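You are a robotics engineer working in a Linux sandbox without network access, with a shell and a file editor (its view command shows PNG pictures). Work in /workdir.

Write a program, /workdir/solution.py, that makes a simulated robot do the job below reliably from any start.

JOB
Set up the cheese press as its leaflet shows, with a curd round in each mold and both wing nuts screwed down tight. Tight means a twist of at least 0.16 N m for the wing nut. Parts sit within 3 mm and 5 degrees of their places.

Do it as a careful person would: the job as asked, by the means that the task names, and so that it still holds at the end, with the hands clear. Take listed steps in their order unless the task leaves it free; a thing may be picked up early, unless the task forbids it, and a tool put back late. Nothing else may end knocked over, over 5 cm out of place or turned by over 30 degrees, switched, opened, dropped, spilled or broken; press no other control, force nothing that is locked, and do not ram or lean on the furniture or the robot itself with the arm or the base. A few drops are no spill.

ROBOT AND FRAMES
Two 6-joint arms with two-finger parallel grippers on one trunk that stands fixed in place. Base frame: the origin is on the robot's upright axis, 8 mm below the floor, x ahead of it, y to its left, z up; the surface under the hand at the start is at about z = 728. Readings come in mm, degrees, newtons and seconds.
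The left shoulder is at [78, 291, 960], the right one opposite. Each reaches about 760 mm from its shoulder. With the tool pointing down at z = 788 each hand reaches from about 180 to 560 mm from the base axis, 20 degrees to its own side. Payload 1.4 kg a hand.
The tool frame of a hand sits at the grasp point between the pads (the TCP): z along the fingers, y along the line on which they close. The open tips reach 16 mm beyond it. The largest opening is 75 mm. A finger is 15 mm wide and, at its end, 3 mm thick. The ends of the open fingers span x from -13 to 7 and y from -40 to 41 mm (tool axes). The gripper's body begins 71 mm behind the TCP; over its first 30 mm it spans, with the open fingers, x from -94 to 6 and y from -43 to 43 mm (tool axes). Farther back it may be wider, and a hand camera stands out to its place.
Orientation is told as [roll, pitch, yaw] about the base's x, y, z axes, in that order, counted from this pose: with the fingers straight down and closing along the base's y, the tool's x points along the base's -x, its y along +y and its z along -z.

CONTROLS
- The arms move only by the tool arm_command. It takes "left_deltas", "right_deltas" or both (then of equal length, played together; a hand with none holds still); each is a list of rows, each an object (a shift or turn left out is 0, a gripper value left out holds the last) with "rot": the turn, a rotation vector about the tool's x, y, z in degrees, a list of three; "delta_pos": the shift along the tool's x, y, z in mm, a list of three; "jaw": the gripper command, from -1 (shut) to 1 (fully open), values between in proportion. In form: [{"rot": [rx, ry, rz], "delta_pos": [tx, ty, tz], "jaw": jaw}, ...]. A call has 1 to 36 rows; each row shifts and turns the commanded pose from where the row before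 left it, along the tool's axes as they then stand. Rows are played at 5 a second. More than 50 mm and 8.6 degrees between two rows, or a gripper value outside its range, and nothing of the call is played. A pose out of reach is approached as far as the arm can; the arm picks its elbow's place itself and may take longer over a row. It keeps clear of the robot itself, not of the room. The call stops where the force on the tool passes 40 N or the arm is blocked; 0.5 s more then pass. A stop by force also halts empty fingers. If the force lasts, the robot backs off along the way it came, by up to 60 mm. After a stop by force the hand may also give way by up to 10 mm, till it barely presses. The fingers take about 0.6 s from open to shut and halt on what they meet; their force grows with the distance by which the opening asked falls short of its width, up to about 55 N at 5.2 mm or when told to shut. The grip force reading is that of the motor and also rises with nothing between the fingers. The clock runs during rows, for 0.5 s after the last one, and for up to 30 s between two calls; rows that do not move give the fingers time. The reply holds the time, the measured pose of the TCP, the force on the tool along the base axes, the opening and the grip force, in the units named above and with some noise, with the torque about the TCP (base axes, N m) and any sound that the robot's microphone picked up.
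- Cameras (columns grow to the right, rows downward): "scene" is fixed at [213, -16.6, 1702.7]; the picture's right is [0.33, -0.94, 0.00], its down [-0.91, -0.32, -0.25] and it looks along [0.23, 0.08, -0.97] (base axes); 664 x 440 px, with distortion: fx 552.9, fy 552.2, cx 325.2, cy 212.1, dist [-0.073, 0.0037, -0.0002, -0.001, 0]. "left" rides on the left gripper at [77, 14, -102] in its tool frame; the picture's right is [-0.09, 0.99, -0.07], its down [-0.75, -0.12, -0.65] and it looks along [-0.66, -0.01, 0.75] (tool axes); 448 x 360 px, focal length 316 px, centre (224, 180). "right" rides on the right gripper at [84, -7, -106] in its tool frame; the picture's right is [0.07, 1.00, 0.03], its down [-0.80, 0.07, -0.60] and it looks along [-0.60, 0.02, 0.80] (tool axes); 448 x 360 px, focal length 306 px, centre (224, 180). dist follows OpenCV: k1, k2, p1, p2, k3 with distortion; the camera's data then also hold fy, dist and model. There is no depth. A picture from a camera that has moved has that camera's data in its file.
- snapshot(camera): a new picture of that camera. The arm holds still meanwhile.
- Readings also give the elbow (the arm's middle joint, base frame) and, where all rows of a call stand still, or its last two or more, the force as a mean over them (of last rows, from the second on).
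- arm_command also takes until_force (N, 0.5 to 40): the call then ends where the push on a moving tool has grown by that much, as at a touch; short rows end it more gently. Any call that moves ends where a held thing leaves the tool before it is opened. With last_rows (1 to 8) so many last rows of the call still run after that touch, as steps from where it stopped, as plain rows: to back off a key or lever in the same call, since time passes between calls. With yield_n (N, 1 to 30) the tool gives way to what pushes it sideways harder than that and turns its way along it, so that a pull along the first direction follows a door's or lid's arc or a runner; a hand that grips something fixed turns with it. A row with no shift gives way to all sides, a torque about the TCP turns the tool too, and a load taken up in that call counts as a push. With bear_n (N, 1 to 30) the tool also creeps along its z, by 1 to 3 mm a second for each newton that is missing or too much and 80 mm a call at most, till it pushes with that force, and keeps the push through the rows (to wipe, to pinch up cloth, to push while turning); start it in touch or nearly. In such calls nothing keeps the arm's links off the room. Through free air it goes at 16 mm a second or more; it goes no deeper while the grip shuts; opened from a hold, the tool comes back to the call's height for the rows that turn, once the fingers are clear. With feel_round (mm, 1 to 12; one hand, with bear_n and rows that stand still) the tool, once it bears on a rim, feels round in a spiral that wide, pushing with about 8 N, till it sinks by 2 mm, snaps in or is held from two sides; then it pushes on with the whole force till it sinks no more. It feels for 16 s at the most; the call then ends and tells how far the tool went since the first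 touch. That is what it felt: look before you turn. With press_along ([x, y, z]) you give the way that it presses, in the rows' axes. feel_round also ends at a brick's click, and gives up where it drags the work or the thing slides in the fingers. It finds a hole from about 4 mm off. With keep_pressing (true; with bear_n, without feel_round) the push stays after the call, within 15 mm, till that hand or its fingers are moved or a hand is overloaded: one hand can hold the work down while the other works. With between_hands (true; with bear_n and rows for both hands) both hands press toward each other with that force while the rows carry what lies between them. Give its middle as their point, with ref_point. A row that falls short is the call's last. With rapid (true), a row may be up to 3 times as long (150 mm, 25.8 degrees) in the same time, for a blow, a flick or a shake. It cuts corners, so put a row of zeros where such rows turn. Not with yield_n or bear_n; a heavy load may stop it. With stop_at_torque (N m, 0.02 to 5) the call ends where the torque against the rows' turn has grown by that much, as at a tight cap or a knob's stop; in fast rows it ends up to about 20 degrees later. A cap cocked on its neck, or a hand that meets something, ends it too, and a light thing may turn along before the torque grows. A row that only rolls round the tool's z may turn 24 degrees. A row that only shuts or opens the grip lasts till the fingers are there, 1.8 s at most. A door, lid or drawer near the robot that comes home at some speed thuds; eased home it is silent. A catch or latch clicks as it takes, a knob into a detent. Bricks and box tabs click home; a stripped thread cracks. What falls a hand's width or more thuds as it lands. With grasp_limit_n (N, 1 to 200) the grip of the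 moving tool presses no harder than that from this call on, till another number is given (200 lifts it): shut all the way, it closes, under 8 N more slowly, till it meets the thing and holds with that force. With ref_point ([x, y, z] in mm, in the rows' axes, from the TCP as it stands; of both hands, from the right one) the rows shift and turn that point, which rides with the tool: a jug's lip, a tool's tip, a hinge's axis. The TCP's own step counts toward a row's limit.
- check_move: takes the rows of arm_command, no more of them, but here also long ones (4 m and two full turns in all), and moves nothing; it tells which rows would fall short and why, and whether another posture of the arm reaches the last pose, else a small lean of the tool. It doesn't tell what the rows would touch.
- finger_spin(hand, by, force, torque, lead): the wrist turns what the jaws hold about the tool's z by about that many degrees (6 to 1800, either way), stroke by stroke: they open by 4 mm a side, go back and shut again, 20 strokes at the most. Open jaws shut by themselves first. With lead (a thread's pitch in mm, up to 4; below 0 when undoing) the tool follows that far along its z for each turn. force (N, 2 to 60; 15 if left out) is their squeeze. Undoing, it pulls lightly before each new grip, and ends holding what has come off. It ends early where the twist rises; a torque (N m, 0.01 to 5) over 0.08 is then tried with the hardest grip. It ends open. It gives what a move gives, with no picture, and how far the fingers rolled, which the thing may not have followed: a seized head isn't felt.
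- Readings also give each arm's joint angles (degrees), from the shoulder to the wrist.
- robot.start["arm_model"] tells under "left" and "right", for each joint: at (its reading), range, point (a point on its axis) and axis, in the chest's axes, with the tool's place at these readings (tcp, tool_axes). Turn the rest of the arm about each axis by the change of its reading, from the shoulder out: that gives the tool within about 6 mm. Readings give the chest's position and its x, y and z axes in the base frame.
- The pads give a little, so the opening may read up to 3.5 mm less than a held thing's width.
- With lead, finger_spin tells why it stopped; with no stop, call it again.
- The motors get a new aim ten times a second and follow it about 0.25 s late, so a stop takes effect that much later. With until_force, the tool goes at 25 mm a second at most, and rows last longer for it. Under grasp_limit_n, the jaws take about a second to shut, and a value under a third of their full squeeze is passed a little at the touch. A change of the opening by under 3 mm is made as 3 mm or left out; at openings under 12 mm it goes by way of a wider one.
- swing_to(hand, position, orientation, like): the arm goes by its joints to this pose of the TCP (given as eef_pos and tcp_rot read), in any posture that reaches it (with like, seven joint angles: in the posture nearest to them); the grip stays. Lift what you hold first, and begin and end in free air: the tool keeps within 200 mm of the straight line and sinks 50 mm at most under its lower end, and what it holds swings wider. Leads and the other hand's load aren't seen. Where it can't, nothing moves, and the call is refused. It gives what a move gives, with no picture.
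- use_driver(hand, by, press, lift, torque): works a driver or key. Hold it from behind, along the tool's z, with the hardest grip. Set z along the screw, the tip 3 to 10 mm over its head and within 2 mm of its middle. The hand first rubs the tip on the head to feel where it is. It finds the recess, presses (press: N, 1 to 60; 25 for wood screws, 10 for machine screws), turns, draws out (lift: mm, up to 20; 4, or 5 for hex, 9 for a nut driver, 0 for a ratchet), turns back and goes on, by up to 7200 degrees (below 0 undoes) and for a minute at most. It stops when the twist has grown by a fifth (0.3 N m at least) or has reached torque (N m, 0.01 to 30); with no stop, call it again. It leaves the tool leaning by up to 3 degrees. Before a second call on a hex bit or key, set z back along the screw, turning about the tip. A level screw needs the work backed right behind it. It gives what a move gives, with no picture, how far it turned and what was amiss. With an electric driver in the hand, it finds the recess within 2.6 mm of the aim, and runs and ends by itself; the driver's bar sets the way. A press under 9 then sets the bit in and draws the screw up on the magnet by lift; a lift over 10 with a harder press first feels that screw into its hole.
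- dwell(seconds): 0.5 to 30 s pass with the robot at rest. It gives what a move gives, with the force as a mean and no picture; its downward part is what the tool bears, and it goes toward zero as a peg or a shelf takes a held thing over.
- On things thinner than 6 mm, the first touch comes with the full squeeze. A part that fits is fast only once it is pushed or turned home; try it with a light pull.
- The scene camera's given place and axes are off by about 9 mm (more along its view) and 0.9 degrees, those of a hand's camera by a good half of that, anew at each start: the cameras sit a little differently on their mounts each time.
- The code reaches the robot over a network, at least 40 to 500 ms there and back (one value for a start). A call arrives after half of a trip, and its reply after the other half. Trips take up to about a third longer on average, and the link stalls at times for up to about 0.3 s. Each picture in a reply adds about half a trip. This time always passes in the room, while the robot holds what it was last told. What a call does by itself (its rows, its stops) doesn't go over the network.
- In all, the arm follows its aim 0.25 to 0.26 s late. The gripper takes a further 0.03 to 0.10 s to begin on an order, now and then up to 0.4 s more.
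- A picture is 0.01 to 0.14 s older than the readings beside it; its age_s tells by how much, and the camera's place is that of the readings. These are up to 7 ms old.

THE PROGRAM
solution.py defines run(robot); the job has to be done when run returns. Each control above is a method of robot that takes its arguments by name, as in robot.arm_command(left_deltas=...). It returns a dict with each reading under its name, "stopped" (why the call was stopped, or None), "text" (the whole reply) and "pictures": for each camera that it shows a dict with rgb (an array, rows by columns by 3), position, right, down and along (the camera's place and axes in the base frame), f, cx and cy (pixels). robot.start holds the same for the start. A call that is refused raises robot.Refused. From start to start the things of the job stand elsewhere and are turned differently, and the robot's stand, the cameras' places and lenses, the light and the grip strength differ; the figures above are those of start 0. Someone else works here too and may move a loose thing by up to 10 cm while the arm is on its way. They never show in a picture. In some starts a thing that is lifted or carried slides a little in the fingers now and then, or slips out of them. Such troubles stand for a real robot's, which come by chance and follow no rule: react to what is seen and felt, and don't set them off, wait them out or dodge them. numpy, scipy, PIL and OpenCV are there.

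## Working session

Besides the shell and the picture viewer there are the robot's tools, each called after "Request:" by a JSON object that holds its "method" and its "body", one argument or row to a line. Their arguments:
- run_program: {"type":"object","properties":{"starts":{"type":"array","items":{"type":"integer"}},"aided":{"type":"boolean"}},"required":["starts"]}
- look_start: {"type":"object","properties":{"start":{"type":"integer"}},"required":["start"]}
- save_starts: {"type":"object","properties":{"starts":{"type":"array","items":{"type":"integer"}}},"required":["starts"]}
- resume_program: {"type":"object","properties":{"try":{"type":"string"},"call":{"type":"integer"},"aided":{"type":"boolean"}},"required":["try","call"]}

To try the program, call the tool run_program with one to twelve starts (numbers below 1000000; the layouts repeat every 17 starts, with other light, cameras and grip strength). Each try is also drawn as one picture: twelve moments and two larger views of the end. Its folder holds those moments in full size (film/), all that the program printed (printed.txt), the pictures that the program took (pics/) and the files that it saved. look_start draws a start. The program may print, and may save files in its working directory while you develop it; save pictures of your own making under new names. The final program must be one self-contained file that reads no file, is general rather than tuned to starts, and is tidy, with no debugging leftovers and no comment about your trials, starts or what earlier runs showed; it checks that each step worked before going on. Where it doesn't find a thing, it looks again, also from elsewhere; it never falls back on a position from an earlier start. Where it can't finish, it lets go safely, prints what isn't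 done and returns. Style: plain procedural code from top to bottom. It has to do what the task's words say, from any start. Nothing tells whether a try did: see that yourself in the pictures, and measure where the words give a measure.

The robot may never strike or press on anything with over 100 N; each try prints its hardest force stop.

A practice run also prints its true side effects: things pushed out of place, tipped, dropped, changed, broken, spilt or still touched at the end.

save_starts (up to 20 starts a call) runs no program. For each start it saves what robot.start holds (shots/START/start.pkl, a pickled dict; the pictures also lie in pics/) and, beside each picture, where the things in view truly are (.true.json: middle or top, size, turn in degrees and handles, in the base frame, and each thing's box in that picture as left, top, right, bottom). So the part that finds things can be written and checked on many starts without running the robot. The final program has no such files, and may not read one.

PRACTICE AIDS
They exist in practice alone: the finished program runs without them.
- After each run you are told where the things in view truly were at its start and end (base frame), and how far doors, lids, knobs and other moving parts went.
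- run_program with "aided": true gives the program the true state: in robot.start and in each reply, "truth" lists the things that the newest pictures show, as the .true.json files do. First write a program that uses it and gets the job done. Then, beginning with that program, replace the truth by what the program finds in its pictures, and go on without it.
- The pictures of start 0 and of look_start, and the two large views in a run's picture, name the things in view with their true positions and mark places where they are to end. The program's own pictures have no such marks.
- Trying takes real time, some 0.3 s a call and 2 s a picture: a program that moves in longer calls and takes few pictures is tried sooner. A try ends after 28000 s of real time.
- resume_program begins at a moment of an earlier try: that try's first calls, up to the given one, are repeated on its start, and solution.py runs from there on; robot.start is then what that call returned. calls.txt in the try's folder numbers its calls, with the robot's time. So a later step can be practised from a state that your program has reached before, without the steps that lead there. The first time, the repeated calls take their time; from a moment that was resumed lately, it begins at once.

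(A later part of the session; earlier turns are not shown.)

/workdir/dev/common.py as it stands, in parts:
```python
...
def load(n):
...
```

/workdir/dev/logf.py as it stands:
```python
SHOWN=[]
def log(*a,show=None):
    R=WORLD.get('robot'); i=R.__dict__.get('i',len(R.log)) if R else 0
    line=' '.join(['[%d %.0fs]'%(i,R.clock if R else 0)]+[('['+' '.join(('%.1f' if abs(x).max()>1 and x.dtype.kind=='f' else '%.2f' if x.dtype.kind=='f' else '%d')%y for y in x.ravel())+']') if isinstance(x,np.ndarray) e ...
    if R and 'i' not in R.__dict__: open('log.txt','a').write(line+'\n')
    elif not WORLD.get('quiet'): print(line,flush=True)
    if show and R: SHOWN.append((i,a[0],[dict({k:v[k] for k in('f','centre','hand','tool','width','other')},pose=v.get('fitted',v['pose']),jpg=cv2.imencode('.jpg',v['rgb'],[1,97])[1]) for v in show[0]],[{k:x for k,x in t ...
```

```bash
cd /workdir/src; cat p3_shape.py p4_move.py | head -c 29900
```

```text
# ---------------------------------------------------------------- the parts' shapes

def circle(radius, x=0.0):
    return dict(radius=radius, centre=np.array([x, 0.0]))


def polygon(corners):
    corners = np.array(corners, float)
    normals = unit(np.roll(corners, -1, 0) - corners) @ [[0, -1], [1, 0]]
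    normals *= np.sign(dot(normals, corners - corners.mean(0)))[:, None]
    return dict(corners=corners, normals=normals, levels=dot(normals, corners))


def rectangle(length, width):
    return polygon(np.array([[1, 1], [-1, 1], [-1, -1], [1, -1]]) * [length / 2, width / 2])


def solid(section, low, high, holes=(), rotation=np.eye(3), creases=True):
    """A section with holes, drawn out from low to high along the z axis of rotation."""
    return dict(section=section, low=low, high=high, holes=holes, rotation=rotation, creases=creases)


def along_section(section, spacing):
    """Points round a section and the direction in which it runs at each."""
    if 'radius' in section:
        angle = np.linspace(0, 2 * np.pi, max(12, int(6.3 * section['radius'] / spacing)), endpoint=False)
        out = np.c_[np.cos(angle), np.sin(angle)]
        return section['centre'] + out * section['radius'], out @ [[0, 1], [-1, 0]]
    places, ways = [], []
    for a, b in zip(section['corners'], np.roll(section['corners'], -1, 0)):
        count = max(1, round(norm(b - a) / spacing))
        places += [a + (b - a) * (k + 0.5) / count for k in range(count)]
        ways += [unit(b - a)] * count
    return np.array(places), np.array(ways)


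def shape(spacing, *solids):
    """Edge samples (place, direction, radius of a cylinder's outline) and surface points of solids."""
    edges, skin = [], []
    for piece in solids:
        low, high, rotation = piece['low'], piece['high'], piece['rotation']
        count = max(1, round((high - low) / spacing))
        heights = low + (high - low) * (np.arange(count) + 0.5) / count
        section, rows = piece['section'], []
        for outline, z in itertools.product((section, *piece['holes']), (low, high)):
            rows += [(*place, z, *way, 0, 0) for place, way in zip(*along_section(outline, spacing))]
        if 'radius' in section:
            rows += [(*section['centre'], z, *Z, side * section['radius']) for z in heights for side in (1, -1)]
        elif piece['creases']:
            rows += [(*corner, z, *Z, 0) for z in heights for corner in section['corners']]
        edges.append(np.array(rows) @ block_diag(rotation, rotation, 1).T)
        skin += [rotation @ [*place, z] for place in along_section(section, 9)[0]
                 for z in np.linspace(low, high, 2 + int((high - low) / 12))]
    skin = np.array(skin)
    middle = (skin.min(0) + skin.max(0)) / 2
    return dict(solids=solids, edges=np.vstack(edges), skin=skin, middle=middle,
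                height=skin[:, 2].max(), reach=norm(skin - middle, axis=1).max() + 3)


ROD_X, ROD_RADIUS, ROD_TOP, BASE_TOP = 84.4, 3.3, 171.5, 25.0
SEAT_X, SEAT_TOP, PAN_FLOOR, PAN_RIM = 33.8, 7.0, 3.0, 14.5
WING = np.array([[5, 1.4], [11.2, 3], [20, 14.4], [18.3, 19.6], [12.2, 19.5], [6, 10.6]])
WING_SPAN, OVER_HUB = 40.0, 12.5
UPRIGHT_PLATE = np.array([X, Z, -Y]).T
SHAPES = {
    'board': shape(12, solid(rectangle(550, 338), -12, -1.2, creases=False)),
    'base': shape(7, solid(rectangle(210.2, 99), 0, BASE_TOP),
                  *[solid(circle(ROD_RADIUS, x), BASE_TOP, ROD_TOP) for x in (ROD_X, -ROD_X)]),
    'pan': shape(6, solid(rectangle(144, 75), 0, PAN_RIM, [rectangle(138.4, 69.4)], creases=False),
                 solid(rectangle(138.4, 69.4), 1, PAN_FLOOR, creases=False),
                 *[solid(circle(radius, x), top - 0.4, top) for x in (SEAT_X, -SEAT_X)
                   for radius, top in ((24.6, PAN_FLOOR + 0.8), (23, SEAT_TOP))],
                 *[solid(circle(9.5, x), 0, 21.3, [circle(4.5, x)]) for x in (ROD_X, -ROD_X)]),
    'bar': shape(6, solid(rectangle(201.5, 30.6), 0, 17.4, [circle(4.5, x) for x in (ROD_X, -ROD_X)])),
    'curd': shape(5, solid(circle(23), 2.6, 33.8), solid(circle(20.4), 0, 36.4)),
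    'mold': shape(5, solid(circle(27.8), 0, 57.6, [circle(25.6)])),
    'follower': shape(4, solid(circle(23.75), 0, 7.7), solid(circle(11), 7.7, 39.6)),
    'spring': shape(3, solid(circle(8.2), 0.4, 24.7, [circle(5.5)])),
    'washer': shape(1.8, solid(circle(12), 0, 8.7, [circle(4.6)])),
    'nut': shape(2.5, solid(circle(7.7), 0, 10.5, [circle(4.2)]),
                 *[solid(polygon(WING * [side, 1]), -1.7, 1.7, rotation=UPRIGHT_PLATE, creases=False)
                   for side in (1, -1)]),
}


def new_thing(kind, pose):
    return dict(kind=kind, pose=pose, size=np.full(3, WORLD['scale']), score=0.0, awkward=0)


def sized(thing):
    """The thing's pose with its scale, and with the squash that fingers give a soft thing."""
    return thing['pose'] @ thing.get('squash', np.eye(4)) * np.r_[thing['size'], 1]


def middle(thing):
    return point(sized(thing), SHAPES[thing['kind']]['middle'])


def section_distance(section, places):
    if 'radius' in section:
        return norm(places - section['centre'], axis=-1) - section['radius']
    return (places @ section['normals'].T - section['levels']).max(-1)


def distance(thing, points):
    """How far each point is from the thing; below zero inside it."""
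    local, least = carry(inv(sized(thing)), points), np.inf
    for piece in SHAPES[thing['kind']]['solids']:
        p = local @ piece['rotation']
        flat = section_distance(piece['section'], p[..., :2])
        for hole in piece['holes']:
            flat = np.maximum(flat, -section_distance(hole, p[..., :2]))
        tall = np.maximum(piece['low'] - p[..., 2], p[..., 2] - piece['high'])
        least = np.minimum(least, np.where((flat > 0) & (tall > 0), np.hypot(flat, tall), np.maximum(flat, tall)))
    return least


def section_span(section, start, way):
    """Where lines enter and leave a section, in multiples of way."""
    if 'radius' in section:
        start = start - section['centre']
        a, b = dot(way, way) + 1e-12, dot(start, way)
        half = np.sqrt(np.maximum(b * b - a * (dot(start, start) - section['radius'] ** 2), 0))
        return (-b - half) / a, (-b + half) / a
    rate = way @ section['normals'].T + 1e-12
    meet = (section['levels'] - start @ section['normals'].T) / rate
    return np.where(rate < 0, meet, -1e6).max(-1), np.where(rate > 0, meet, 1e6).min(-1)


def hides(thing, points, eyes):
    """Whether the thing stands between each point and its eye."""
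    back = inv(sized(thing))
    start = carry(back, points)
    way = carry(back, eyes) - start
    length, inside = norm(way, axis=-1), 0
    for piece in SHAPES[thing['kind']]['solids']:
        p, w = start @ piece['rotation'], way / length[..., None] @ piece['rotation'] + 1e-12
        a, b = (piece['low'] - p[..., 2]) / w[..., 2], (piece['high'] - p[..., 2]) / w[..., 2]
        first, last = np.maximum(np.minimum(a, b), 0), np.minimum(np.maximum(a, b), length)
        for section in (piece['section'], *piece['holes']):
            enter, leave = section_span(section, p[..., :2], w[..., :2])
            through = np.maximum(np.minimum(leave, last) - np.maximum(enter, first), 0)
            inside = inside + (through if section is piece['section'] else -through)
    return inside > 0.6


# ---------------------------------------------------------------- fitting shapes to pictures

# How many pixels far a fit looks for edges, round by round.
WIDE, NEAR, CLOSE = (12, 9, 6, 4, 3, 3, 2, 2), (8, 6, 4, 3, 3, 2, 2), (5, 4, 3, 3, 2, 2)


def visible_edges(thing, views, others):
    """The thing's edge samples that show: view number, place and direction in the thing's frame."""
    pose, edges = sized(thing), SHAPES[thing['kind']]['edges']
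    eyes = np.array([view['pose'][:3, 3] for view in views])
    to_eye = carry(inv(pose), eyes)[:, None] - edges[:, :3]
    sideways = cross(edges[:, 3:6], to_eye)
    lean = np.minimum(abs(edges[:, 6:]) / (norm(sideways, axis=-1, keepdims=True) + 1e-9), 1)
    local = edges[:, :3] + (unit(sideways) * edges[:, 6:] * np.sqrt(1 - lean ** 2)
                            + unit(cross(sideways, edges[:, 3:6])) * abs(edges[:, 6:]) * lean)
    points = carry(pose, local)
    shown = np.array([sample(view['free'], project(view, p[None])[0])[0] > 0.9 for view, p in zip(views, points)])
    number, index = np.nonzero(shown & (lean[..., 0] < 0.8) & (norm(sideways, axis=-1) > 0.1 * norm(to_eye, axis=-1)))
    keep = ~hides(thing, points[number, index], eyes[number]) & ~screened(points[number, index], eyes[number])
    centre = middle(thing)
    for other in others:
        away = middle(other) - centre
        aside = norm(cross(unit(eyes - centre), away), axis=1).min()
        if other is not thing and aside < SHAPES[thing['kind']]['reach'] + SHAPES[other['kind']]['reach']:
            keep &= ~hides(other, points[number, index], eyes[number])
    return number[keep], local[number[keep], index[keep]], edges[index[keep], 3:6]


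def find_edges(views, number, points, ways, reach):
    """Looks to both sides of each edge sample for an edge in its picture.

    Gives how many pixels off the edge lies, how clear it is (0 to 1), and the pixels per mm
    by which a shift of the sample moves it toward that side.
    """
    poses = np.array([view['pose'] for view in views])[number]
    focal = np.array([view['f'] for view in views])[number, None]
    local = np.einsum('ni,nij->nj', points - poses[:, :3, 3], poses[:, :3, :3])
    depth = np.maximum(local[:, 2:], 1)
    plane = cross(local, np.einsum('ni,nij->nj', ways, poses[:, :3, :3]))
    plane /= norm(plane[:, :2], axis=1, keepdims=True) + 1e-9
    normal = plane[:, :2]
    steps = np.arange(-np.ceil(reach) - 1, np.ceil(reach) + 2)
    pixels = (local[:, :2] / depth * focal)[:, None] + steps[:, None] * normal[:, None]
    field = np.zeros(pixels.shape, np.float32)
    for k in np.unique(number):
        at = pixels[number == k] + views[k]['centre']
        field[number == k] = sample(views[k]['edges'], at) * sample(views[k]['free'], at)[..., None]
    response = dot(field, np.c_[normal[:, 0] ** 2 - normal[:, 1] ** 2, 2 * normal[:, 0] * normal[:, 1]][:, None])
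    before, here, after = response[:, :-2], np.maximum(response[:, 1:-1], 0), response[:, 2:]
    clear = here ** 2 / (here ** 2 + 1) * here ** 2 / (dot(field, field)[:, 1:-1] + 1e-9)
    clear *= (here > before) & (here >= after)
    best = np.arange(len(points)), (clear * np.exp(-(steps[1:-1] / reach) ** 2)).argmax(1)
    bend = np.maximum(2 * here[best] - before[best] - after[best], 1e-6)
    offset = steps[1:-1][best[1]] + np.clip((after[best] - before[best]) / (2 * bend), -0.5, 0.5)
    return offset, clear[best], np.einsum('nij,nj->ni', poses[:, :3, :3], plane) * focal / depth


def freedom(shift, rise, lean, spin, grow=1e-5):
    """How far a fit may move a thing: a covariance of its shift, turn and three scales."""
    return block_diag(np.diag(np.square([shift, shift, rise, lean, lean, spin])),
                      grow ** 2 * np.ones((3, 3)) + 1e-10 * np.eye(3))


def camera_freedom(view, slack):
    """How far a camera may be off: by slack mm to any side, and by the play of the arm's first joint."""
    swing = view['jacobian'][:, 0] * slack / 5
    return np.diag(np.repeat([slack, min(slack, 1) / 4], 3) ** 2) + np.outer(swing, swing)


def fit(things, freedoms, views, reaches, slack=1.0, others=()):
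    """Moves the things till their edges lie on those of the pictures, and scores them.

    Each camera may be off by slack mm (one number, or one for each view). A thing's entry
    'rides' names an earlier thing that it is fixed to.
    """
    count = 9 * len(things)
    eyes = np.array([view['pose'][:3, 3] for view in views])
    prior = block_diag(*map(inv, [*freedoms, *map(camera_freedom, views, np.ones(len(views)) * slack)]))
    state = np.zeros(len(prior))
    lead = [next((j for j, t in enumerate(things) if t is thing.get('rides')), k) for k, thing in enumerate(things)]
    for round_number, reach in enumerate((*reaches, 2)):
        if round_number % 3 == 0 or round_number == len(reaches):
            samples = [visible_edges(thing, views, [*things, *others]) for thing in things]
        slopes, offsets, clears = [], [], []
        pivots = [middle(things[k]) for k in lead]
        for thing, k, pivot, (number, local, ways) in zip(things, lead, pivots, samples):
            pose = sized(thing)
            points = carry(pose, local)
            shift, rotation = state[count:].reshape(-1, 2, 3)[number].transpose(1, 0, 2)
            seen = points + shift + np.radians(cross(rotation, points - eyes[number]))
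            offset, clear, pull = find_edges(views, number, seen, ways @ pose[:3, :3].T, reach)
            slope = np.zeros((len(points), len(state)))
            slope[:, 9 * k:9 * k + 9] = np.c_[pull, np.radians(cross(points - pivot, pull)),
                                              pull @ pose[:3, :3] * local]
            slope[np.arange(len(points))[:, None], count + 6 * number[:, None] + np.arange(6)] = \
                np.c_[pull, np.radians(cross(points - eyes[number], pull))]
            slopes.append(slope)
            offsets.append(offset)
            clears.append(clear)
            support = clear * np.exp(-(offset / np.maximum(1.2, 0.8 * norm(pull, axis=1))) ** 2)
            thing['shown'] = np.bincount(number, minlength=len(views))
            thing['scores'] = np.bincount(number, support, len(views)) / (thing['shown'] + 2)
            thing['score'] = support.sum() / (len(support) + 10)
        if round_number == len(reaches):
            for view, (shift, rotation) in zip(views, state[count:].reshape(-1, 2, 3)):
                view['fitted'] = frame(view['pose'][:3, 3] - shift, turn(-rotation) @ view['pose'][:3, :3])
            return
        slope, offset, clear = np.vstack(slopes), np.concatenate(offsets), np.concatenate(clears)
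        step = np.zeros(len(state))
        for tolerance in (reach, reach / 2, reach / 3):
            weighted = slope.T * clear / (1 + ((offset - slope @ step) / tolerance) ** 2) ** 2 / (1 + tolerance ** 2)
            step = np.linalg.solve(weighted @ slope + prior, weighted @ offset - prior @ state)
        state += step
        for thing, k, pivot in zip(things, lead, pivots):
            shift, rotation, grow = step[9 * k:9 * k + 9].reshape(3, 3)
            thing['pose'] = frame(pivot + shift, turn(rotation)) @ frame(-pivot) @ thing['pose']
            thing['size'] = thing['size'] * (1 + grow)


# ---------------------------------------------------------------- moving an arm

# By how many degrees friction holds each joint back: unloaded, and more for each N m of load.
FRICTION = np.array([0.25, 0.29, 0.25, 0.45, 0.55, 0.55])
LOAD_FRICTION = np.array([0, 0.089, 0.08, 0.36, 0.7, 0])
STIFFNESS = np.array([80, 80, 80, 10, 10, 10])
OPENING = 75.0


def note(reply):
    for hand, arm in ARMS.items():
        arm.update(angles=read_angles(reply, hand), width=reply[hand + '_grip_width'],
                   force=np.array(reply[hand + '_contact_force']),
                   torque=np.array(reply[hand + '_wrist_torque']))
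        arm['posture'] = true_angles(hand, arm['angles'], arm['way'])
        arm['tool'] = tool_at(hand, arm['posture'])
        if arm['held']:
            thing, closing = arm['held'], arm['hold'][1, :3]
            thing['pose'] = arm['tool'] @ arm['hold']
            if thing['kind'] == 'curd':
                give = np.clip(1 - arm['width'] / (45 * WORLD['scale']), 0, 0.25)
                thing['squash'] = frame(rotation=np.eye(3) - give * np.outer(closing, closing))


def tool_at(hand, posture):
    return chain(hand, posture, foot_error(hand))[-1]


def posture_for(hand, tool):
    return inverse(hand, inv(foot_error(hand)) @ tool)


def rows_through(hand, commands):
    poses = forward(hand, np.vstack([ARMS[hand]['command'], commands]))
    return [dict(delta_pos=step[:3, 3].round(4).tolist(), rot=turn_of(step[:3, :3]).round(4).tolist())
            for step in inv(poses[:-1]) @ poses[1:]]


def send(hand, commands, **options):
    """Plays motor commands, one a row. Gives the reason of a stop, or None."""
    arm = ARMS[hand]
    for first in range(0, len(commands), 36):
        rows = rows_through(hand, commands[first:first + 36])
        rows[0]['jaw'] = 2 * arm['opening'] / OPENING - 1
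        reply = WORLD['robot'].arm_command(**{hand + '_deltas': rows}, **options)
        arm['command'] = commands[first + len(rows) - 1]
        note(reply)
        if reply['stopped']:
            arm['command'] = arm['angles']
            return reply['stopped']
        if 'out of reach' in reply['text']:
            restart_command(hand, reply)
            return 'out of reach'
    return None


def restart_command(hand, reply):
    """Makes the measured pose the commanded one, after a call that left the command unknown."""
    ARMS[hand]['command'] = read_angles(reply, hand)
    try:
        note(WORLD['robot'].swing_to(hand=hand, position=reply[hand + '_eef_pos'],
                                     orientation=reply[hand + '_tcp_rot']))
    except WORLD['robot'].Refused:
        note(reply)


def subdivide(hand, postures, step):
    """The postures of a way, without its first, with no more than step mm between two."""
    fine = []
    for a, b in zip(postures, postures[1:]):
        tools = forward(hand, np.linspace(a, b, 9))
        moves = inv(tools[:-1]) @ tools[1:]
        turns = np.degrees(norm(moves[:, :3, :3] - np.eye(3), axis=(1, 2)) / np.sqrt(2))
        most = 8 * max(norm(moves[:, :3, 3], axis=1).max(), 5.8 * turns.max())
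        fine += list(np.linspace(a, b, int(max(most, 4 * abs(b - a).max()) / step) + 2)[1:])
    return np.array(fine)


def droop(hand, posture):
    """By how much the joints give under the weight of what the hand bears."""
    arm = ARMS[hand]
    if not arm['load']:
        return 0
    links = chain(hand, posture)
    lever = np.degrees(jacobian(links, (links[-1] @ arm['hold'])[:3, 3])[2]) / 1000
    return np.degrees(arm['load'] * lever / STIFFNESS)


def follow(hand, postures, step=44, rest=2, free=True, **options):
    """Goes through true postures, leading each joint by what its friction holds it back.

    What a move in free air falls short by corrects the friction and sag expected from then on.
    """
    arm = ARMS[hand]
    commands, before = [arm['command']], arm['posture']
    for posture in subdivide(hand, [arm['posture'], *postures], step):
        arm['way'] = np.clip(arm['way'] + (posture - before) / 0.15, -1, 1)
        before, aim = posture, motor_angles(hand, posture) + GEAR_LAG * arm['way']
        friction = arm['friction'] + LOAD_FRICTION * abs(own_weight(hand, posture))
        commands.append(np.clip(aim + friction * arm['way'] + arm['sag'] + droop(hand, posture), LOWEST, HIGHEST))
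    moved = abs(aim - arm['angles']) > 0.8
    commands = subdivide(hand, commands, 48)
    stopped = send(hand, np.vstack([commands] + [commands[-1]] * rest), **options)
    if free and rest and not stopped:
        short = np.clip(aim - arm['angles'], -3, 3) * moved
        arm['sag'] = arm['sag'] + short - 0.8 * np.clip(short, -0.3, 0.3)
        arm['friction'] = arm['friction'] + 0.12 * np.clip(short, -0.4, 0.4) * arm['way']
    return stopped


def set_jaws(hand, opening, force=200):
    ARMS[hand]['opening'] = min(opening, OPENING)
    send(hand, np.tile(ARMS[hand]['command'], (3, 1)), grasp_limit_n=force)


def look(hand):
    arm = ARMS[hand]
    picture = WORLD['robot'].snapshot(camera=hand)['pictures'][hand]
    return make_view(hand, picture, arm['angles'], arm['way'], arm['width'])


def begin(robot):
    WORLD.update(robot=robot, level=np.eye(4), things=[], base=None, chance=np.random.default_rng(0))
    for hand in HANDS:
        angles = read_angles(robot.start, hand)
        ARMS[hand] = dict(calibration=CALIBRATION, command=angles, way=np.zeros(6), friction=FRICTION,
                          sag=np.zeros(6), opening=OPENING, held=None, load=0, ahead=[], tried=[],
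                          mount=inv(forward(hand, angles)) @ camera_pose(robot.start['pictures'][hand]))
    note(robot.start)


MIRROR = {'left': np.ones(6), 'right': np.array([-1, 1, 1, 1, -1, -1])}
HOME = np.array([0, -15, 22, -12, 0, 0])
PARKED = {hand: MIRROR[hand] * [24, -22, 24, -10, 0, 0] for hand in HANDS}
SURVEY = np.array([[-4, 1, 13, -13, 0, 4], [-6, 20, -8, -12, 0, -54], [-6, -4, 24, -46, -2, -93],
                   [-15, 12, 3, -29, -20, -89], [-36, 21, -3, -46, -2, -108], [-34, 41, -40, -8, -21, -27],
                   [-32, 18, -6, -13, 0, 77], [-31, 3, 12, -33, 18, 95], [-52, 33, -28, -7, 14, 50],
                   [-39, 18, -2, -6, -2, 9], [-42, -5, 23, -22, 26, 13], [-4, -10, 26, -25, -29, 10]])


def survey(aside):
    """Overlapping pictures of the whole work place from high above all things, the wrists turned aside so far."""
    views = []
    for hand in HANDS:
        follow(hand, [HOME * MIRROR[hand]])
    for hand in HANDS:
        for posture in (SURVEY + [0, 0, 0, 0, aside, aside]) * MIRROR[hand]:
            follow(hand, [posture], rest=3)
            views.append(look(hand))
        follow(hand, [HOME * MIRROR[hand]])
    return views
```

```bash
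cd /workdir/dev; grep -n "RESTS\b" ../src/p5_find.py | head; sed -n '/^RESTS/,/^def detect/p' ../src/p5_find.py | head -70; ls -t *.py | head -12; cat t64.py | head -60; cat ed.py; cat build.py
```

```text
80:RESTS = {'base': [(np.eye(3), 180)], 'pan': [(np.eye(3), 180)], 'bar': [(np.eye(3), 180), LYING],
88:    return RESTS[kind][0] is STANDING
223:        rough += guesses(kind, RESTS[kind] + PROPPED * (leeway > 1.6), cells[tiles == tile], near) if near else []
RESTS = {'base': [(np.eye(3), 180)], 'pan': [(np.eye(3), 180)], 'bar': [(np.eye(3), 180), LYING],
         'curd': [STANDING, LYING], 'mold': [STANDING, LYING], 'spring': [STANDING, LYING],
         'follower': [STANDING, (turn(X * 112), 360)], 'washer': [STANDING],
         'nut': [(np.eye(3), 180), *[(turn(X * 90) @ turn(Z * roll), 360) for roll in (18, -18)],
                 (turn(X * 123), 360)]}


def is_round(kind):
    return RESTS[kind][0] is STANDING


def off_board(places):
    """How far places lie outside the board's outline; below zero on the board."""
    board = WORLD['board']
    local = (places[..., :2] - board['pose'][:2, 3]) @ board['pose'][:2, :2]
    return (abs(local) - board['size'][:2] * [275, 169]).max(-1)


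def ground(places):
    return WORLD['board']['pose'][2, 3] - BOARD_THICKNESS * (off_board(places) > 0)


def likeness(kind, tones, leeway):
    """How much tones are like a kind's; how far a strong colour goes counts little."""
    usual, spread = TONES[kind]
    unlike = norm((np.clip(tones, 0.3 * tones - [9, .3, .4], 0.3 * tones + [9, .45, .55]) - usual) / spread, axis=-1)
    return np.nan_to_num(1 / (1 + (unlike / 2.3 / leeway) ** 6))


def best_views(views, place, count):
    """The nearest views that show a place and its surroundings."""
    around = place + 20 * np.array([[X, -X, Y, -Y, 0 * X]])
    worth = np.array([sample(view['free'], project(view, around)[0]).mean() ** 2 / norm(view['pose'][:3, 3] - place)
                      * ~screened(place, view['pose'][:3, 3]) for view in views])
    return [views[k] for k in np.argsort(-worth)[:count] if worth[k] > 0]


def edge_maps(view):
    """For eight directions: how clearly an edge of that direction runs near each pixel."""
    if 'bins' not in view:
        field = view['edges'] * view['free'][..., None]
        maps = []
        for angle in np.arange(8) * np.pi / 4:
            here = np.maximum(field @ np.float32([np.cos(angle), np.sin(angle)]), 0) ** 2
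            clear = here / (here + 2) * here / (dot(field, field) + 1e-9)
            maps.append(cv2.GaussianBlur(cv2.dilate(clear, np.ones((3, 3))), (0, 0), 1.0))
        view['bins'] = np.array(maps) - 0.7 * cv2.GaussianBlur(np.mean(maps, 0), (0, 0), 8)
        view['bins'] = np.where(view['free'] > 0, view['bins'], 0.15).astype(np.float16)
    return view['bins']


def match_shifts(thing, shifts, views):
    """How well the thing's edges meet those of the pictures at each of many shifts."""
    number, local, ways = visible_edges(thing, views, ())
    pose, total, count = sized(thing), np.zeros(len(shifts)), 10
    for k, view in enumerate(views):
        own = np.flatnonzero(number == k)
        own = own[::len(own) // 40 + 1]
        rotation, maps = view['pose'][:3, :3], edge_maps(view)
        points = (carry(pose, local[own]) - view['pose'][:3, 3]) @ rotation
        normal = cross(points, ways[own] @ pose[:3, :3].T @ rotation)
        direction = np.round(np.arctan2(normal[:, 1], normal[:, 0]) * 8 / np.pi).astype(int) % 8
        x, y, z = (points.T[:, :, None] + (shifts @ rotation).T[:, None]).astype(np.float32)
        column = (x / z * view['f'] + view['centre'][0] + 0.5).astype(int).clip(0, maps.shape[2] - 1)
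        row = (y / z * view['f'] + view['centre'][1] + 0.5).astype(int).clip(0, maps.shape[1] - 1)
        total += maps[direction[:, None], row, column].sum(0, np.float32)
        count += len(own)
    return total / count


t67.py
e13.py
t66.py
e12.py
t65.py
t64.py
e11.py
t63.py
e10.py
t62.py
t61.py
t60.py
import glob,re,collections,numpy as np
D=collections.defaultdict(list)
for d in sorted(glob.glob('/workdir/runs/03*')):
    try: L=open(d+'/log.txt').read().split('\n')
    except: continue
    for p,l in zip(L,L[1:]):
        m=re.match(r'\[(\d+) \d+s\] still (\w+) \[(.*?)\] \[(.*?)\]',l)
        if m and '] take' in p:
            s=np.array(m[4].split(),float)
            if len(s)>2 and s[-1]>=.3: D[m[2]].append((round(s[-1]/np.median(s[:-1]),2),s[-1],d[-12:].replace('_start',':')+':'+m[1]))
for k,v in D.items(): print(k,len(v),' '.join('%.2f(%.2f %s)'%x for x in sorted(v)[:4]),'| <0.75:',sum(x[0]<.75 for x in v))
import glob
def rep(a,b,n=1):
    hits=[f for f in sorted(glob.glob('/workdir/src/p*.py')) if a in open(f).read()]
    assert len(hits)==1 or (hits and n==0),('hits',hits,a[:80])
    for f in hits:
        s=open(f).read(); assert n==0 or s.count(a)==n,('count',s.count(a),a[:80])
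        open(f,'w').write(s.replace(a,b))
def func(name,new):
    import re
    for f in sorted(glob.glob('/workdir/src/p*.py')):
        s=open(f).read(); m=re.search(r'^def %s\(.*?\n\n\n'%name,s,re.S|re.M)
        if m:
            open(f,'w').write(s[:m.start()]+(new.strip('\n')+'\n\n\n' if new else '')+s[m.end():]); return
    raise Exception('no '+name)
# usage: build.py [dev files] [from=run_start:ck] [upto=n]
import glob,sys,re
o=dict(a.split('=') for a in sys.argv[1:] if '=' in a); X=[a for a in sys.argv[1:] if '=' not in a]
src=''.join(open(f).read() for f in sorted(glob.glob('/workdir/src/p*.py')))
R=None
if 'from' in o:
    d,c=o['from'].split(':'); d=sorted(glob.glob('/workdir/runs/*'+d+'*'))[-1]; R=f'{d}/ck{c}.pkl'
    print(d,re.findall(r'ck%s=\d+'%c,open(d+'/log.txt').read()))
if X: src+=f'RESUME={R!r}; UPTO={o.get("upto",26)}; MISHAPS={o.get("mis",3)}\n'
for x in X: src+=open(f'/workdir/dev/{x}.py').read()+'\n\n'
src=src.rstrip('\n')+'\n'
compile(src,'solution.py','exec'); open('/workdir/solution.py','w').write(src); print(src.count('\n'),'lines')
```

```bash
cd /workdir/dev; cat ck.py rp.py x6.py rec.py; cat t62.py | head -50; sed -n '/^def resting/,/^def detect/p' ../src/p5_find.py | head -30; ls ../runs/039_start177 | head -40; ls ../shots | tr '\n' ' '
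```

```text
import pickle as _pk
def _allviews():
    return {id(v):v for t in WORLD['things'] for v in t.get('views',[])}.values()
def checkpoint(name):
    R=WORLD['robot']
    if 'i' in R.__dict__: return
    keep=[(v,{k:v.pop(k) for k in ('looks','colour','edges','bins') if k in v}) for v in _allviews()]
    WORLD['calls']=WORLD.get('calls0',0)+len(R.log)
    _pk.dump((ARMS,{k:x for k,x in WORLD.items() if k not in('robot','survey')}),open(f'ck{name}.pkl','wb'))
    if not __import__('os').path.exists('survey.pkl'): _pk.dump([{k:v[k] for k in ('hand','f','centre','angles','way','slack','spots','looks','pose','jacobian')} for v in WORLD['survey']] if not keep or all('looks' in v for v in WORLD['survey']) else [dict({k:v[k] for k in ('hand','f','centre','angles','way','slack','spots','pose','jacobian')},looks=v['looks'] if 'looks' in v else [d for u,d in keep if u is v][0]['looks']) for v in WORLD['survey']],open('survey.pkl','wb'))
    for v,d in keep: v.update(d)
    log(f'ck{name}={WORLD["calls"]}')
def restore(robot,path):
    A,W=_pk.load(open(path,'rb')); ARMS.update(A); WORLD.update(W,robot=robot,calls0=W.get('calls',142 if 'next' in W and W['next']==1 else 52))
    for v in _allviews(): 'angles' in v and prepare_view(v)
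    for a in ARMS.values(): a.setdefault('ahead',[]); a.setdefault('load',0)
    for a in ARMS.values(): a.setdefault('tried',[])
    sp=__import__('os').path.dirname(path)+'/survey.pkl'
    if __import__('os').path.exists(sp): WORLD['survey']=_pk.load(open(sp,'rb'))
    WORLD.setdefault('to_clutter',ndimage.distance_transform_edt(WORLD['clutter']<25)*CELL)
    WORLD.setdefault('base',None); WORLD.setdefault('chance',np.random.default_rng(0))
def startup(robot):
    begin(robot); V=survey(); calibrate(V)
    for v in V: prepare_view(v)
    find_board(V); take_stock(V); note(robot.last if 'left_eef_pos' in robot.last else robot.start)
    log('stock %.3f'%WORLD['scale'],' '.join(t['kind'][:3]+str(int(100*t['worth'])) for t in WORLD['things']))
def tr(kind,near=None):
    names={'nut':'wing nut','base':'press base','washer':'thick washer','bar':'pressure bar'}
    T=[t for t in WORLD['robot'].truth if t['name']==names[kind]]
    if near is not None: T=sorted(T,key=lambda t:norm(t['centre']-near))[:1]
    return [(*map(int,t['centre']),int(t['yaw']),t['tilt'],{k:x for k,x in t.items() if k not in('name','centre','yaw','tilt','size','foot_top_z')}) for t in T]
# rp.py run ck [stop]: replay one step with the current code
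from lib import *
import lib,warnings,traceback; warnings.simplefilter('ignore')
R=replay(sys.argv[1],sys.argv[2],int(sys.argv[3]) if len(sys.argv)>3 else None)
try: next_step()
except End: print('end')
except RuntimeError as e: print(e,[f.name for f in traceback.extract_tb(e.__traceback__)][2:])
_first_look,_next_step=first_look,next_step
def first_look(aside):
    if RESUME: return restore(WORLD['robot'],RESUME)
    _first_look(aside); WORLD['step']=0
    log('stock %.3f'%WORLD['scale'],' '.join(t['kind'][:3]+str(int(100*t['worth'])) for t in WORLD['things']))
def next_step():
    checkpoint(WORLD['step']); WORLD['step']+=1
    log('STEP',WORLD['step'],undone()[0] if WORLD['base'] else 'base')
    _next_step()
def succeeds(action,*a):
    try: action(*a); return True
    except Exception as m:
        print(f'Mishap at step {WORLD.get("step")}: {m}.'); log('MISHAP',m)
        if not isinstance(m,(RuntimeError,WORLD['robot'].Refused)): _tb.print_exc(file=__import__('sys').stdout)
        return False
import pickle as _pk, time as _time, traceback as _tb
np.set_printoptions(precision=2,suppress=True,linewidth=200)
class Rec:
    def __init__(s,r):
        s.r=r; s.start=r.start; s.Refused=r.Refused; s.log=[]; s.clock=0; s.truth=r.start.get('truth'); s.wait=0
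    def __getattr__(s,name):
        def call(**k):
            t=_time.time()
            try: out=getattr(s.r,name)(**k)
            except s.r.Refused as e:
                s.log.append((name,k,str(e))); print('REFUSED',name,e); raise
            s.wait+=_time.time()-t
            o=dict(out); o['pictures']={c:{a:b for a,b in p.items() if a!='rgb'} for c,p in out.get('pictures',{}).items()}
            s.log.append((name,k,o)); s.clock=out.get('clock',s.clock); s.last=out; s.truth=out.get('truth') or s.truth
            extra=[l for l in out['text'].split('\n') if not l.startswith(('left_','right_','chest','clock','truth'))]
            extra=' | '.join(extra)
            if name not in('snapshot','check_move') and (out['stopped'] or any(w in extra for w in ('reach','leant','sound','heard','felt','feel','roll'))): print('   [%d %.0fs]'%(len(s.log),s.clock),name,extra[:400])
            return out
        return call
_run=run
def run(robot):
    R=Rec(robot); t=_time.time()
    try: _run(R)
    except Exception: _tb.print_exc(file=__import__('sys').stdout)
    finally:
        _pk.dump((robot.start,R.log),open('rec.pkl','wb')); _pk.dump(SHOWN,open('shown.pkl','wb')); print('real %.0f s, robot %.0f s'%(_time.time()-t,R.wait))
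from lib import *
import lib,warnings,traceback; warnings.simplefilter('ignore')
R=replay('036_start169','0',157); WORLD['quiet']=1
try: next_step()
except End: print('end',R.i)
except RuntimeError as e: print(e,R.i)
a=ARMS['left']; print(inv(a['hold']),a['held']['source'],a['posture'],ARMS['right']['posture'],sep='\n')
for t in WORLD['things']: t['views']=[]
pickle.dump((ARMS,{k:x for k,x in WORLD.items() if k not in('robot','survey')}),open('cache/meet.pkl','wb'))
def resting(kind, rotation, place):
    """A thing so turned, with its middle over a place and its lowest point at that place's height."""
    thing = new_thing(kind, frame(rotation=rotation))
    lowest = carry(sized(thing), SHAPES[kind]['skin'])[:, 2].min()
    thing['pose'][:3, 3] = place - [*middle(thing)[:2], lowest]
    return thing


def guesses(kind, rests, cells, views):
    """The best ways to rest such a thing on one of some neighbouring cells."""
    centre = cells.mean(0)
    outward = unit(np.array([*(off_board(centre + np.eye(2)) - off_board(centre)), 0]))
    on_edge = abs(off_board(cells)) < 0.6 * SHAPES[kind]['reach']
    found = []
    for (rotation, period), lean in itertools.product(rests, (0, 14, 27)):
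        places = at_height(cells, ground(cells))
        if lean:
            places = at_height(cells[on_edge], WORLD['board']['pose'][2, 3] - BOARD_THICKNESS)
        if not len(places) or (lean and period > 1):
            continue
        for spin in np.arange(0, period, min(360 / SHAPES[kind]['reach'], 18)):
            thing = resting(kind, turn(cross(Z, outward) * lean) @ turn(Z * spin) @ rotation, places.mean(0))
            scores = match_shifts(thing, places - places.mean(0), views)
            thing['pose'][:3, 3] += places[scores.argmax()] - places.mean(0)
            thing['score'] = scores.max()
            found.append(thing)
    return sorted(found, key=lambda thing: -thing['score'])[:3]


def coloured_right(thing, views, leeway):
calls.txt
ck0.pkl
ck1.pkl
ck10.pkl
ck11.pkl
ck12.pkl
ck13.pkl
ck14.pkl
ck15.pkl
ck16.pkl
ck2.pkl
ck3.pkl
ck4.pkl
ck5.pkl
ck6.pkl
ck7.pkl
ck8.pkl
ck9.pkl
film
film.png
log.txt
pics
printed.txt
rec.pkl
shown.pkl
solution.py
survey.pkl
0 1 10 1000 11 12 13 14 15 16 17 18 2 20 23 3 34 4 40 5 5003 6 7 8 9 
```

Request:
{"method": "save_starts", "body": {
  "starts": [179]
}}

```text
shots/179: start.pkl, pics/000_scene.true.json, pics/000_right.true.json, pics/000_left.true.json
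```

```bash
cd /workdir; python - <<'E'
import json,glob,pickle,numpy as np
print([ (t['name'],t.get('centre')) for t in (lambda d: d if isinstance(d,list) else d['things'])(json.load(open('shots/179/pics/000_scene.true.json')))])
E
cd dev; cat > t68.py <<'E'
import glob,pickle,numpy as np,collections
D=collections.defaultdict(list)
seen=set()
for d in sorted(glob.glob('/workdir/runs/0[23]*'))[::-1]:
    s=int(d.split('start')[1].split('_')[0])
    if s in seen: continue
    try: A,W=pickle.load(open(d+'/ck0.pkl','rb'))
    except Exception as e: continue
    seen.add(s)
    for t in W['things']:
        p=t['pose'][:3,3]; D[t['kind']].append((round(np.hypot(p[0]-60,abs(p[1])-300)),s,s%17,int(p[0]),int(p[1])))
    b=W['board']['pose']; D['board'].append((int(b[0,3]),s,s%17,int(b[1,3])))
print(len(seen))
for k,v in D.items(): print(k,len(v),sorted(v)[::-1][:6])
E
python t68.py
```

```text
[('press base', [648.0, -155.0, 812.0]), ('drip pan', [453.0, -111.0, 735.0]), ('pressure bar', [361.0, -85.0, 733.0]), ('curd round', [560.0, -325.0, 743.0]), ('cheese mold', [614.0, 108.0, 754.0]), ('wooden follower', [321.0, 148.0, 740.0]), ('blue spring', [503.0, 101.0, 737.0]), ('thick washer', [402.0, 79.0, 729.0]), ('curd round', [405.0, 146.0, 743.0]), ('cheese mold', [649.0, -337.0, 754.0]), ('wooden follower', [420.0, -236.0, 745.0]), ('blue spring', [338.0, -256.0, 737.0]), ('thick washer', [375.0, -295.0, 729.0]), ('wing nut', [371.0, -327.0, 733.0]), ('folded red t-shirt', [458.0, 297.0, 744.0]), ('folded yellow t-shirt', [456.0, 300.0, 722.0])]
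49
base 49 [(643, 167, 14, 651, 47), (641, 150, 14, 649, 47), (641, 116, 14, 649, 48), (640, 163, 10, 646, -45), (639, 146, 10, 646, -47), (637, 164, 11, 634, -25)]
pan 48 [(509, 164, 11, 473, 3), (509, 147, 11, 473, 3), (491, 167, 14, 478, 41), (490, 150, 14, 476, 42), (489, 116, 14, 476, 43), (477, 172, 2, 470, 57)]
bar 49 [(432, 175, 5, 391, -23), (431, 141, 5, 391, -25), (431, 107, 5, 391, -24), (430, 164, 11, 376, 8), (430, 147, 11, 376, 8), (426, 177, 7, 367, -6)]
curd 97 [(690, 160, 7, 708, 64), (689, 177, 7, 707, 65), (688, 126, 7, 707, 64), (686, 109, 7, 704, 65), (607, 125, 6, 607, 38), (607, 108, 6, 608, 39)]
mold 98 [(642, 171, 1, 683, -148), (641, 172, 2, 700, 276), (640, 138, 2, 700, 276), (640, 120, 1, 681, -147), (639, 104, 2, 698, 274), (633, 164, 11, 684, 197)]
follower 98 [(644, 174, 4, 655, 54), (644, 140, 4, 655, 54), (643, 123, 4, 654, 54), (642, 106, 4, 653, 54), (599, 169, 16, 635, 135), (599, 152, 16, 636, 136)]
spring 98 [(600, 172, 2, 644, 160), (599, 138, 2, 642, 161), (598, 104, 2, 641, 159), (548, 169, 16, 598, 198), (548, 152, 16, 598, 199), (548, 118, 16, 598, 198)]
washer 98 [(471, 166, 13, 491, 111), (471, 149, 13, 491, 111), (470, 115, 13, 490, 111), (444, 146, 10, 445, 80), (443, 163, 10, 444, 81), (430, 148, 12, 462, 147)]
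nut 98 [(677, 145, 9, 672, 11), (677, 128, 9, 673, 13), (530, 171, 1, 582, 214), (530, 120, 1, 583, 214), (523, 164, 11, 580, 245), (522, 147, 11, 579, 245)]
board 49 [(510, 167, 14, 40), (509, 150, 14, 41), (509, 116, 14, 41), (505, 171, 1, 77), (504, 163, 10, -74), (504, 146, 10, -75)]
```

View /workdir/shots/179/pics/000_scene.png

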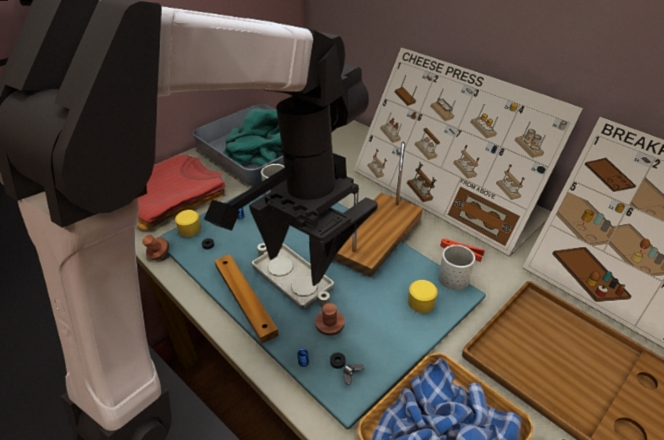

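```bash
cd /workdir; for d in runs/*_start145 runs/*_start128; do echo $d; grep -nE "take nut|direct|STEP.*nut|ck1[0-9]=|MISHAP" $d/log.txt | tail -22 | cut -c1-200; done; cat dev/lib.py
```

```text
runs/035_start145
538:[894 1525s] ck15=894
539:[894 1525s] STEP 16 ('nut', -84.4)
540:[894 1525s] direct -inf
541:[894 1525s] take nut [662.9 9.3 726.6] tilt 89 right 470 -18.4 [0.69 0.32 -0.65] AWKWARD
546:[912 1556s] direct -inf
547:[912 1556s] take nut [666.1 12.6 727.1] tilt 91 left 0 -inf [0.56 0.39 0.73] AWKWARD
548:[912 1556s] MISHAP no hand gets at a nut
553:[977 1678s] ck16=977
554:[977 1678s] STEP 17 ('nut', -84.4)
555:[977 1678s] direct -inf
556:[977 1678s] take nut [661.2 12.5 727.3] tilt 93 left 1722 -13.6 [0.38 -0.65 -0.66] AWKWARD
561:[995 1724s] direct -inf
562:[995 1724s] take nut [657.0 11.9 726.1] tilt 98 left 1699 -19.1 [0.35 -0.66 -0.66] AWKWARD
565:[1005 1747s] direct -inf
566:[1005 1747s] take nut [657.7 11.7 725.3] tilt 95 left 1674 -33.9 [0.34 -0.69 -0.64] AWKWARD
569:[1015 1769s] direct -inf
570:[1015 1769s] take nut [657.9 11.9 725.7] tilt 98 left 1699 -29.6 [0.37 -0.64 -0.68] AWKWARD
586:[1051 1838s] direct -3.3
587:[1051 1838s] take nut [467.9 -239.7 728.2] tilt 0 right 10 -3.3 [-0.00 0.00 -1.00] 
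603:[1080 1885s] ck17=1080
604:[1080 1885s] STEP 18 ('nut', -84.4)
687:[1237 2209s] ck18=1237
runs/029_start128
523:[871 1391s] take nut [727.9 44.1 713.7] tilt 88 left 0 -inf [-0.23 0.66 0.72] AWKWARD
524:[871 1391s] MISHAP no hand gets at a nut
529:[934 1508s] ck16=934
530:[934 1508s] STEP 17 ('nut', -84.4)
531:[934 1508s] direct -inf
532:[934 1508s] take nut [726.6 45.0 712.5] tilt 96 left 0 -inf [-0.30 0.53 0.80] AWKWARD
533:[934 1508s] MISHAP no hand gets at a nut
538:[1000 1636s] ck17=1000
539:[1000 1636s] STEP 18 ('nut', -84.4)
540:[1000 1636s] direct -inf
541:[1000 1636s] take nut [724.3 44.9 713.6] tilt 86 left 0 -inf [-0.53 0.45 0.72] AWKWARD
542:[1000 1636s] MISHAP no hand gets at a nut
547:[1066 1765s] ck18=1066
548:[1066 1765s] STEP 19 ('nut', -84.4)
549:[1066 1765s] direct -inf
550:[1066 1765s] take nut [720.8 38.1 715.1] tilt 84 left 0 -inf [0.47 0.59 0.66] AWKWARD
551:[1066 1765s] MISHAP no hand gets at a nut
556:[1134 1895s] ck19=1134
557:[1134 1895s] STEP 20 ('nut', -84.4)
558:[1134 1895s] direct -inf
559:[1134 1895s] take nut [726.0 41.2 712.9] tilt 92 left 0 -inf [-0.28 0.60 0.75] AWKWARD
560:[1134 1895s] MISHAP no hand gets at a nut
import glob,os,pickle,time,sys
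os.environ.setdefault('OPENBLAS_NUM_THREADS','1')
for _f in sorted(glob.glob('/workdir/src/p*.py')): exec(compile(open(_f).read(),_f,'exec'))
np.set_printoptions(precision=2,suppress=True,linewidth=200)
WORLD['level']=np.eye(4)
def oldlog(run,n):
    L=[e for e in pickle.load(open(f'/workdir/runs/{run}_start{n}/log.pkl','rb')) if e['h']!='scene']
    s=pickle.load(open(f'/workdir/shots/{n}/start.pkl','rb'))
    for h in HANDS: ARMS[h]=dict(calibration=CALIBRATION.copy(),mount=inv(forward(h,read_angles(s,h)))@camera_pose(s['pictures'][h]))
    V=[]
    for e in L:
        q=read_angles(e['r'],e['h']); v=make_view(e['h'],e['pic'],q,np.tanh((e['q']-q)/.2),e['r'][e['h']+'_grip_width']); v['tag']=e.get('tag','cal'); v['e']=e; V.append(v)
    return V
def grid(ims,cols,name='/workdir/dev/v.png',gamma=.8):
    ims=list(ims)
    while len(ims)%cols: ims.append(ims[0]*0)
    im=np.vstack([np.hstack(ims[i:i+cols]) for i in range(0,len(ims),cols)])
    cv2.imwrite(name,(255*(np.clip(im,0,255)/255.)**gamma).astype(np.uint8)[...,::-1])
NAMES={'press base':'base','drip pan':'pan','pressure bar':'bar','curd round':'curd','cheese mold':'mold','wooden follower':'follower','blue spring':'spring','thick washer':'washer','wing nut':'nut'}
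def overlay(v,things,size=300,pad=1.15,others=(),c=None,r=None,dots=True):
    c=middle(things[0]) if c is None else c; px,d=project(v,c); r=(r or SHAPES[things[0]['kind']]['reach']*pad)*v['f']/d; k=size/2/r
    M=np.array([[k,0,size/2-k*px[0]],[0,k,size/2-k*px[1]]]); im=cv2.warpAffine(v['rgb'],M,(size,size),flags=cv2.INTER_CUBIC)
    for t in things if dots else []:
        n,l,w=visible_edges(t,[v],[*things,*others])
        for p in project(v,carry(sized(t),l))[0]*k+M[:,2]: cv2.circle(im,(int(p[0]*16),int(p[1]*16)),12,(255,0,0),-1,cv2.LINE_AA,4)
    return im
def seen(t,V,n):
    c=middle(t); sk=carry(sized(t),SHAPES[t['kind']]['skin'])
    return sorted(V,key=lambda v:-sample(v['free'],project(v,sk[None])[0]).mean()**3/norm(v['pose'][:3,3]-c))[:n]
class End(BaseException): pass
class Replay:
    class Refused(Exception): pass
    def __init__(s,d,stop=None):
        d=sorted(glob.glob(f'/workdir/runs/*{d}'))[-1]; s.dir=d
        s.start,s.log=pickle.load(open(d+'/rec.pkl','rb')); s.i=0; s.stop=stop or len(s.log); s.clock=0; s.truth=s.start.get('truth')
        s.pics=[f for f in sorted(glob.glob(d+'/pics/*.png'),key=lambda f:int(os.path.basename(f).split('_')[0])) if not os.path.basename(f).startswith('000')]; s.k=0
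    def __getattr__(s,name):
        def call(**k):
            if s.i>=s.stop: raise End()
            kindof=lambda n,a: 2 if n=='snapshot' else 1 if 'grasp_limit_n' in a else 0
            if s.__dict__.get('loose'):
                while kindof(*s.log[s.i][:2])<kindof(name,k): s.lastmove=s.log[s.i][2]; note(s.lastmove); s.i+=1
                if kindof(*s.log[s.i][:2])>kindof(name,k): return s.lastmove
            n,a,o=s.log[s.i]
            if n!='snapshot': s.lastmove=o
            if n!=name or a.get('camera')!=k.get('camera'): print('DIVERGED at',s.i,n,name); raise End()
            s.i+=1
            if isinstance(o,str): raise s.Refused(o)
            o=dict(o); o['pictures']={c:dict(p) for c,p in o['pictures'].items()}
            for c,p in o['pictures'].items(): p['rgb']=cv2.imread(s.pics[s.k])[...,::-1].copy(); s.k+=1
            s.clock=o.get('clock',s.clock); s.last=o; s.truth=o.get('truth') or s.truth
            return o
        return call
def alltruth(R,upto=52):
    out=[]
    for n,a,o in R.log[:upto][::-1]:
        for t in (o.get('truth') or []) if n=='snapshot' else []:
            if 'centre' in t and not any(u['name']==t['name'] and norm(np.subtract(u['centre'],t['centre']))<20 for u in out): out.append(t)
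    return out
def save_state(name,V):
    pickle.dump(([{k:x for k,x in v.items() if k not in('looks','colour','edges','bins')} for v in V],ARMS,{k:x for k,x in WORLD.items() if k!='robot'}),open(f'/workdir/dev/cache/{name}.pkl','wb'))
def load_state(name):
    ARMS.clear()
    V,A,W=pickle.load(open(f'/workdir/dev/cache/{name}.pkl','rb')); ARMS.update(A); WORLD.update(W)
    for a in ARMS.values(): a.setdefault('ahead',[]); a.setdefault('load',0)
    for v in V: v.setdefault('other',(frame([0,0,3000]),75)); prepare_view(v)
    return V
exec(open('/workdir/dev/logf.py').read())
exec(open('/workdir/dev/ck.py').read())
def ck(run,name): restore(None,sorted(glob.glob(f'/workdir/runs/*{run}'))[-1]+f'/ck{name}.pkl'); return WORLD['things']
def shown(run):
    S=pickle.load(open(sorted(glob.glob(f'/workdir/runs/*{run}'))[-1]+'/shown.pkl','rb')); return S
def revive(v):
    v['rgb']=cv2.imdecode(v['jpg'],1); v['free']=gripper_free(v); v['edges']=edge_field(v['rgb'],v['free']); v['colour']=np.log(cv2.GaussianBlur(v['rgb'].astype(np.float32),(0,0),1.0)+10); return v
def topview(title='',k=.45):
    im=np.zeros(PLAN.shape[:2]+(3,),np.uint8)+90; im[off_board(PLAN)<0]=(60,110,130); im[WORLD['clutter']>0]=(60,40,40); im[PLAN[...,0]<170]//=2
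    im=cv2.resize(im[::-1,::-1],None,fx=CELL*k,fy=CELL*k,interpolation=cv2.INTER_NEAREST); H,W=im.shape[:2]
    C=dict(base=(170,110,50),pan=(240,240,240),bar=(220,150,120),curd=(240,220,60),mold=(200,200,200),follower=(130,70,20),spring=(30,30,255),washer=(0,0,0),nut=(255,0,255))
    for t in WORLD['things']:
        p=(carry(sized(t),SHAPES[t['kind']]['skin'])[:,:2]-PLAN[0,0])*k
        cv2.fillConvexPoly(im,cv2.convexHull(np.c_[W-p[:,1],H-p[:,0]].astype(np.int32)),C[t['kind']])
    cv2.putText(im,str(title),(4,16),0,.5,(255,255,0),1); return im
def replay(run,step,stop=None):
    ck(run,step); R=Replay(run,stop); R.i=WORLD['calls']; R.loose=True; R.k=sum(len(o['pictures']) for n,a,o in R.log[:R.i] if not isinstance(o,str)); WORLD['robot']=R; return R
def view_at(run,i,R=None):
    """view of call number i (1-based), with the state of a restored checkpoint"""
    R=R or Replay(run); k=sum(len(o['pictures']) for n,a,o in R.log[:i-1] if not isinstance(o,str))
    (h,p),=R.log[i-1][2]['pictures'].items(); p=dict(p,rgb=cv2.imread(R.pics[k])[...,::-1].copy())
    rs=[o for n,a,o in R.log[:i] if not isinstance(o,str) and 'left_eef_pos' in o]
    q=read_angles(rs[-1],h); way=np.zeros(6)
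    for o in rs[::-1]:
        d=q-read_angles(o,h); way=np.where((way==0)&(abs(d)>.2),np.sign(d),way)
        if way.all(): break
    held={g:ARMS[g]['held'] for g in HANDS}
    for g in HANDS: ARMS[g]['held']=None
    ARMS[h]['way']=way; note(rs[-1])
    for g in HANDS: ARMS[g]['held']=held[g]
    return make_view(h,p,q,way,ARMS[h]['width'])
def scatter(X,ylim,title='',W=420,H=300):
    im=np.full((H,W,3),255,np.uint8); lo,hi=X[:,0].min(),X[:,0].max()
    for y in np.arange(-int(ylim),ylim,.5): cv2.line(im,(0,int(H/2-y/ylim*H/2)),(W,int(H/2-y/ylim*H/2)),(200,200,200) if y else (0,0,0))
    for x,y,c in X: cv2.circle(im,(int((x-lo)/(hi-lo+1e-9)*(W-10)+5),int(H/2-y/ylim*H/2)),1,(220,0,0) if c>0 else (0,0,220),-1)
    cv2.putText(im,f'{title} x {lo:.1f}..{hi:.1f}',(4,14),0,.5,(0,0,0),1); return im

def wrap(angle, period=360):
    return (angle + period / 2) % period - period / 2


def read_pose(reply, hand):
    roll, pitch, yaw = reply[hand + '_tcp_rot']
    return frame(reply[hand + '_eef_pos'], turn(Z * yaw) @ turn(Y * pitch) @ turn(X * roll) @ DOWN)
```

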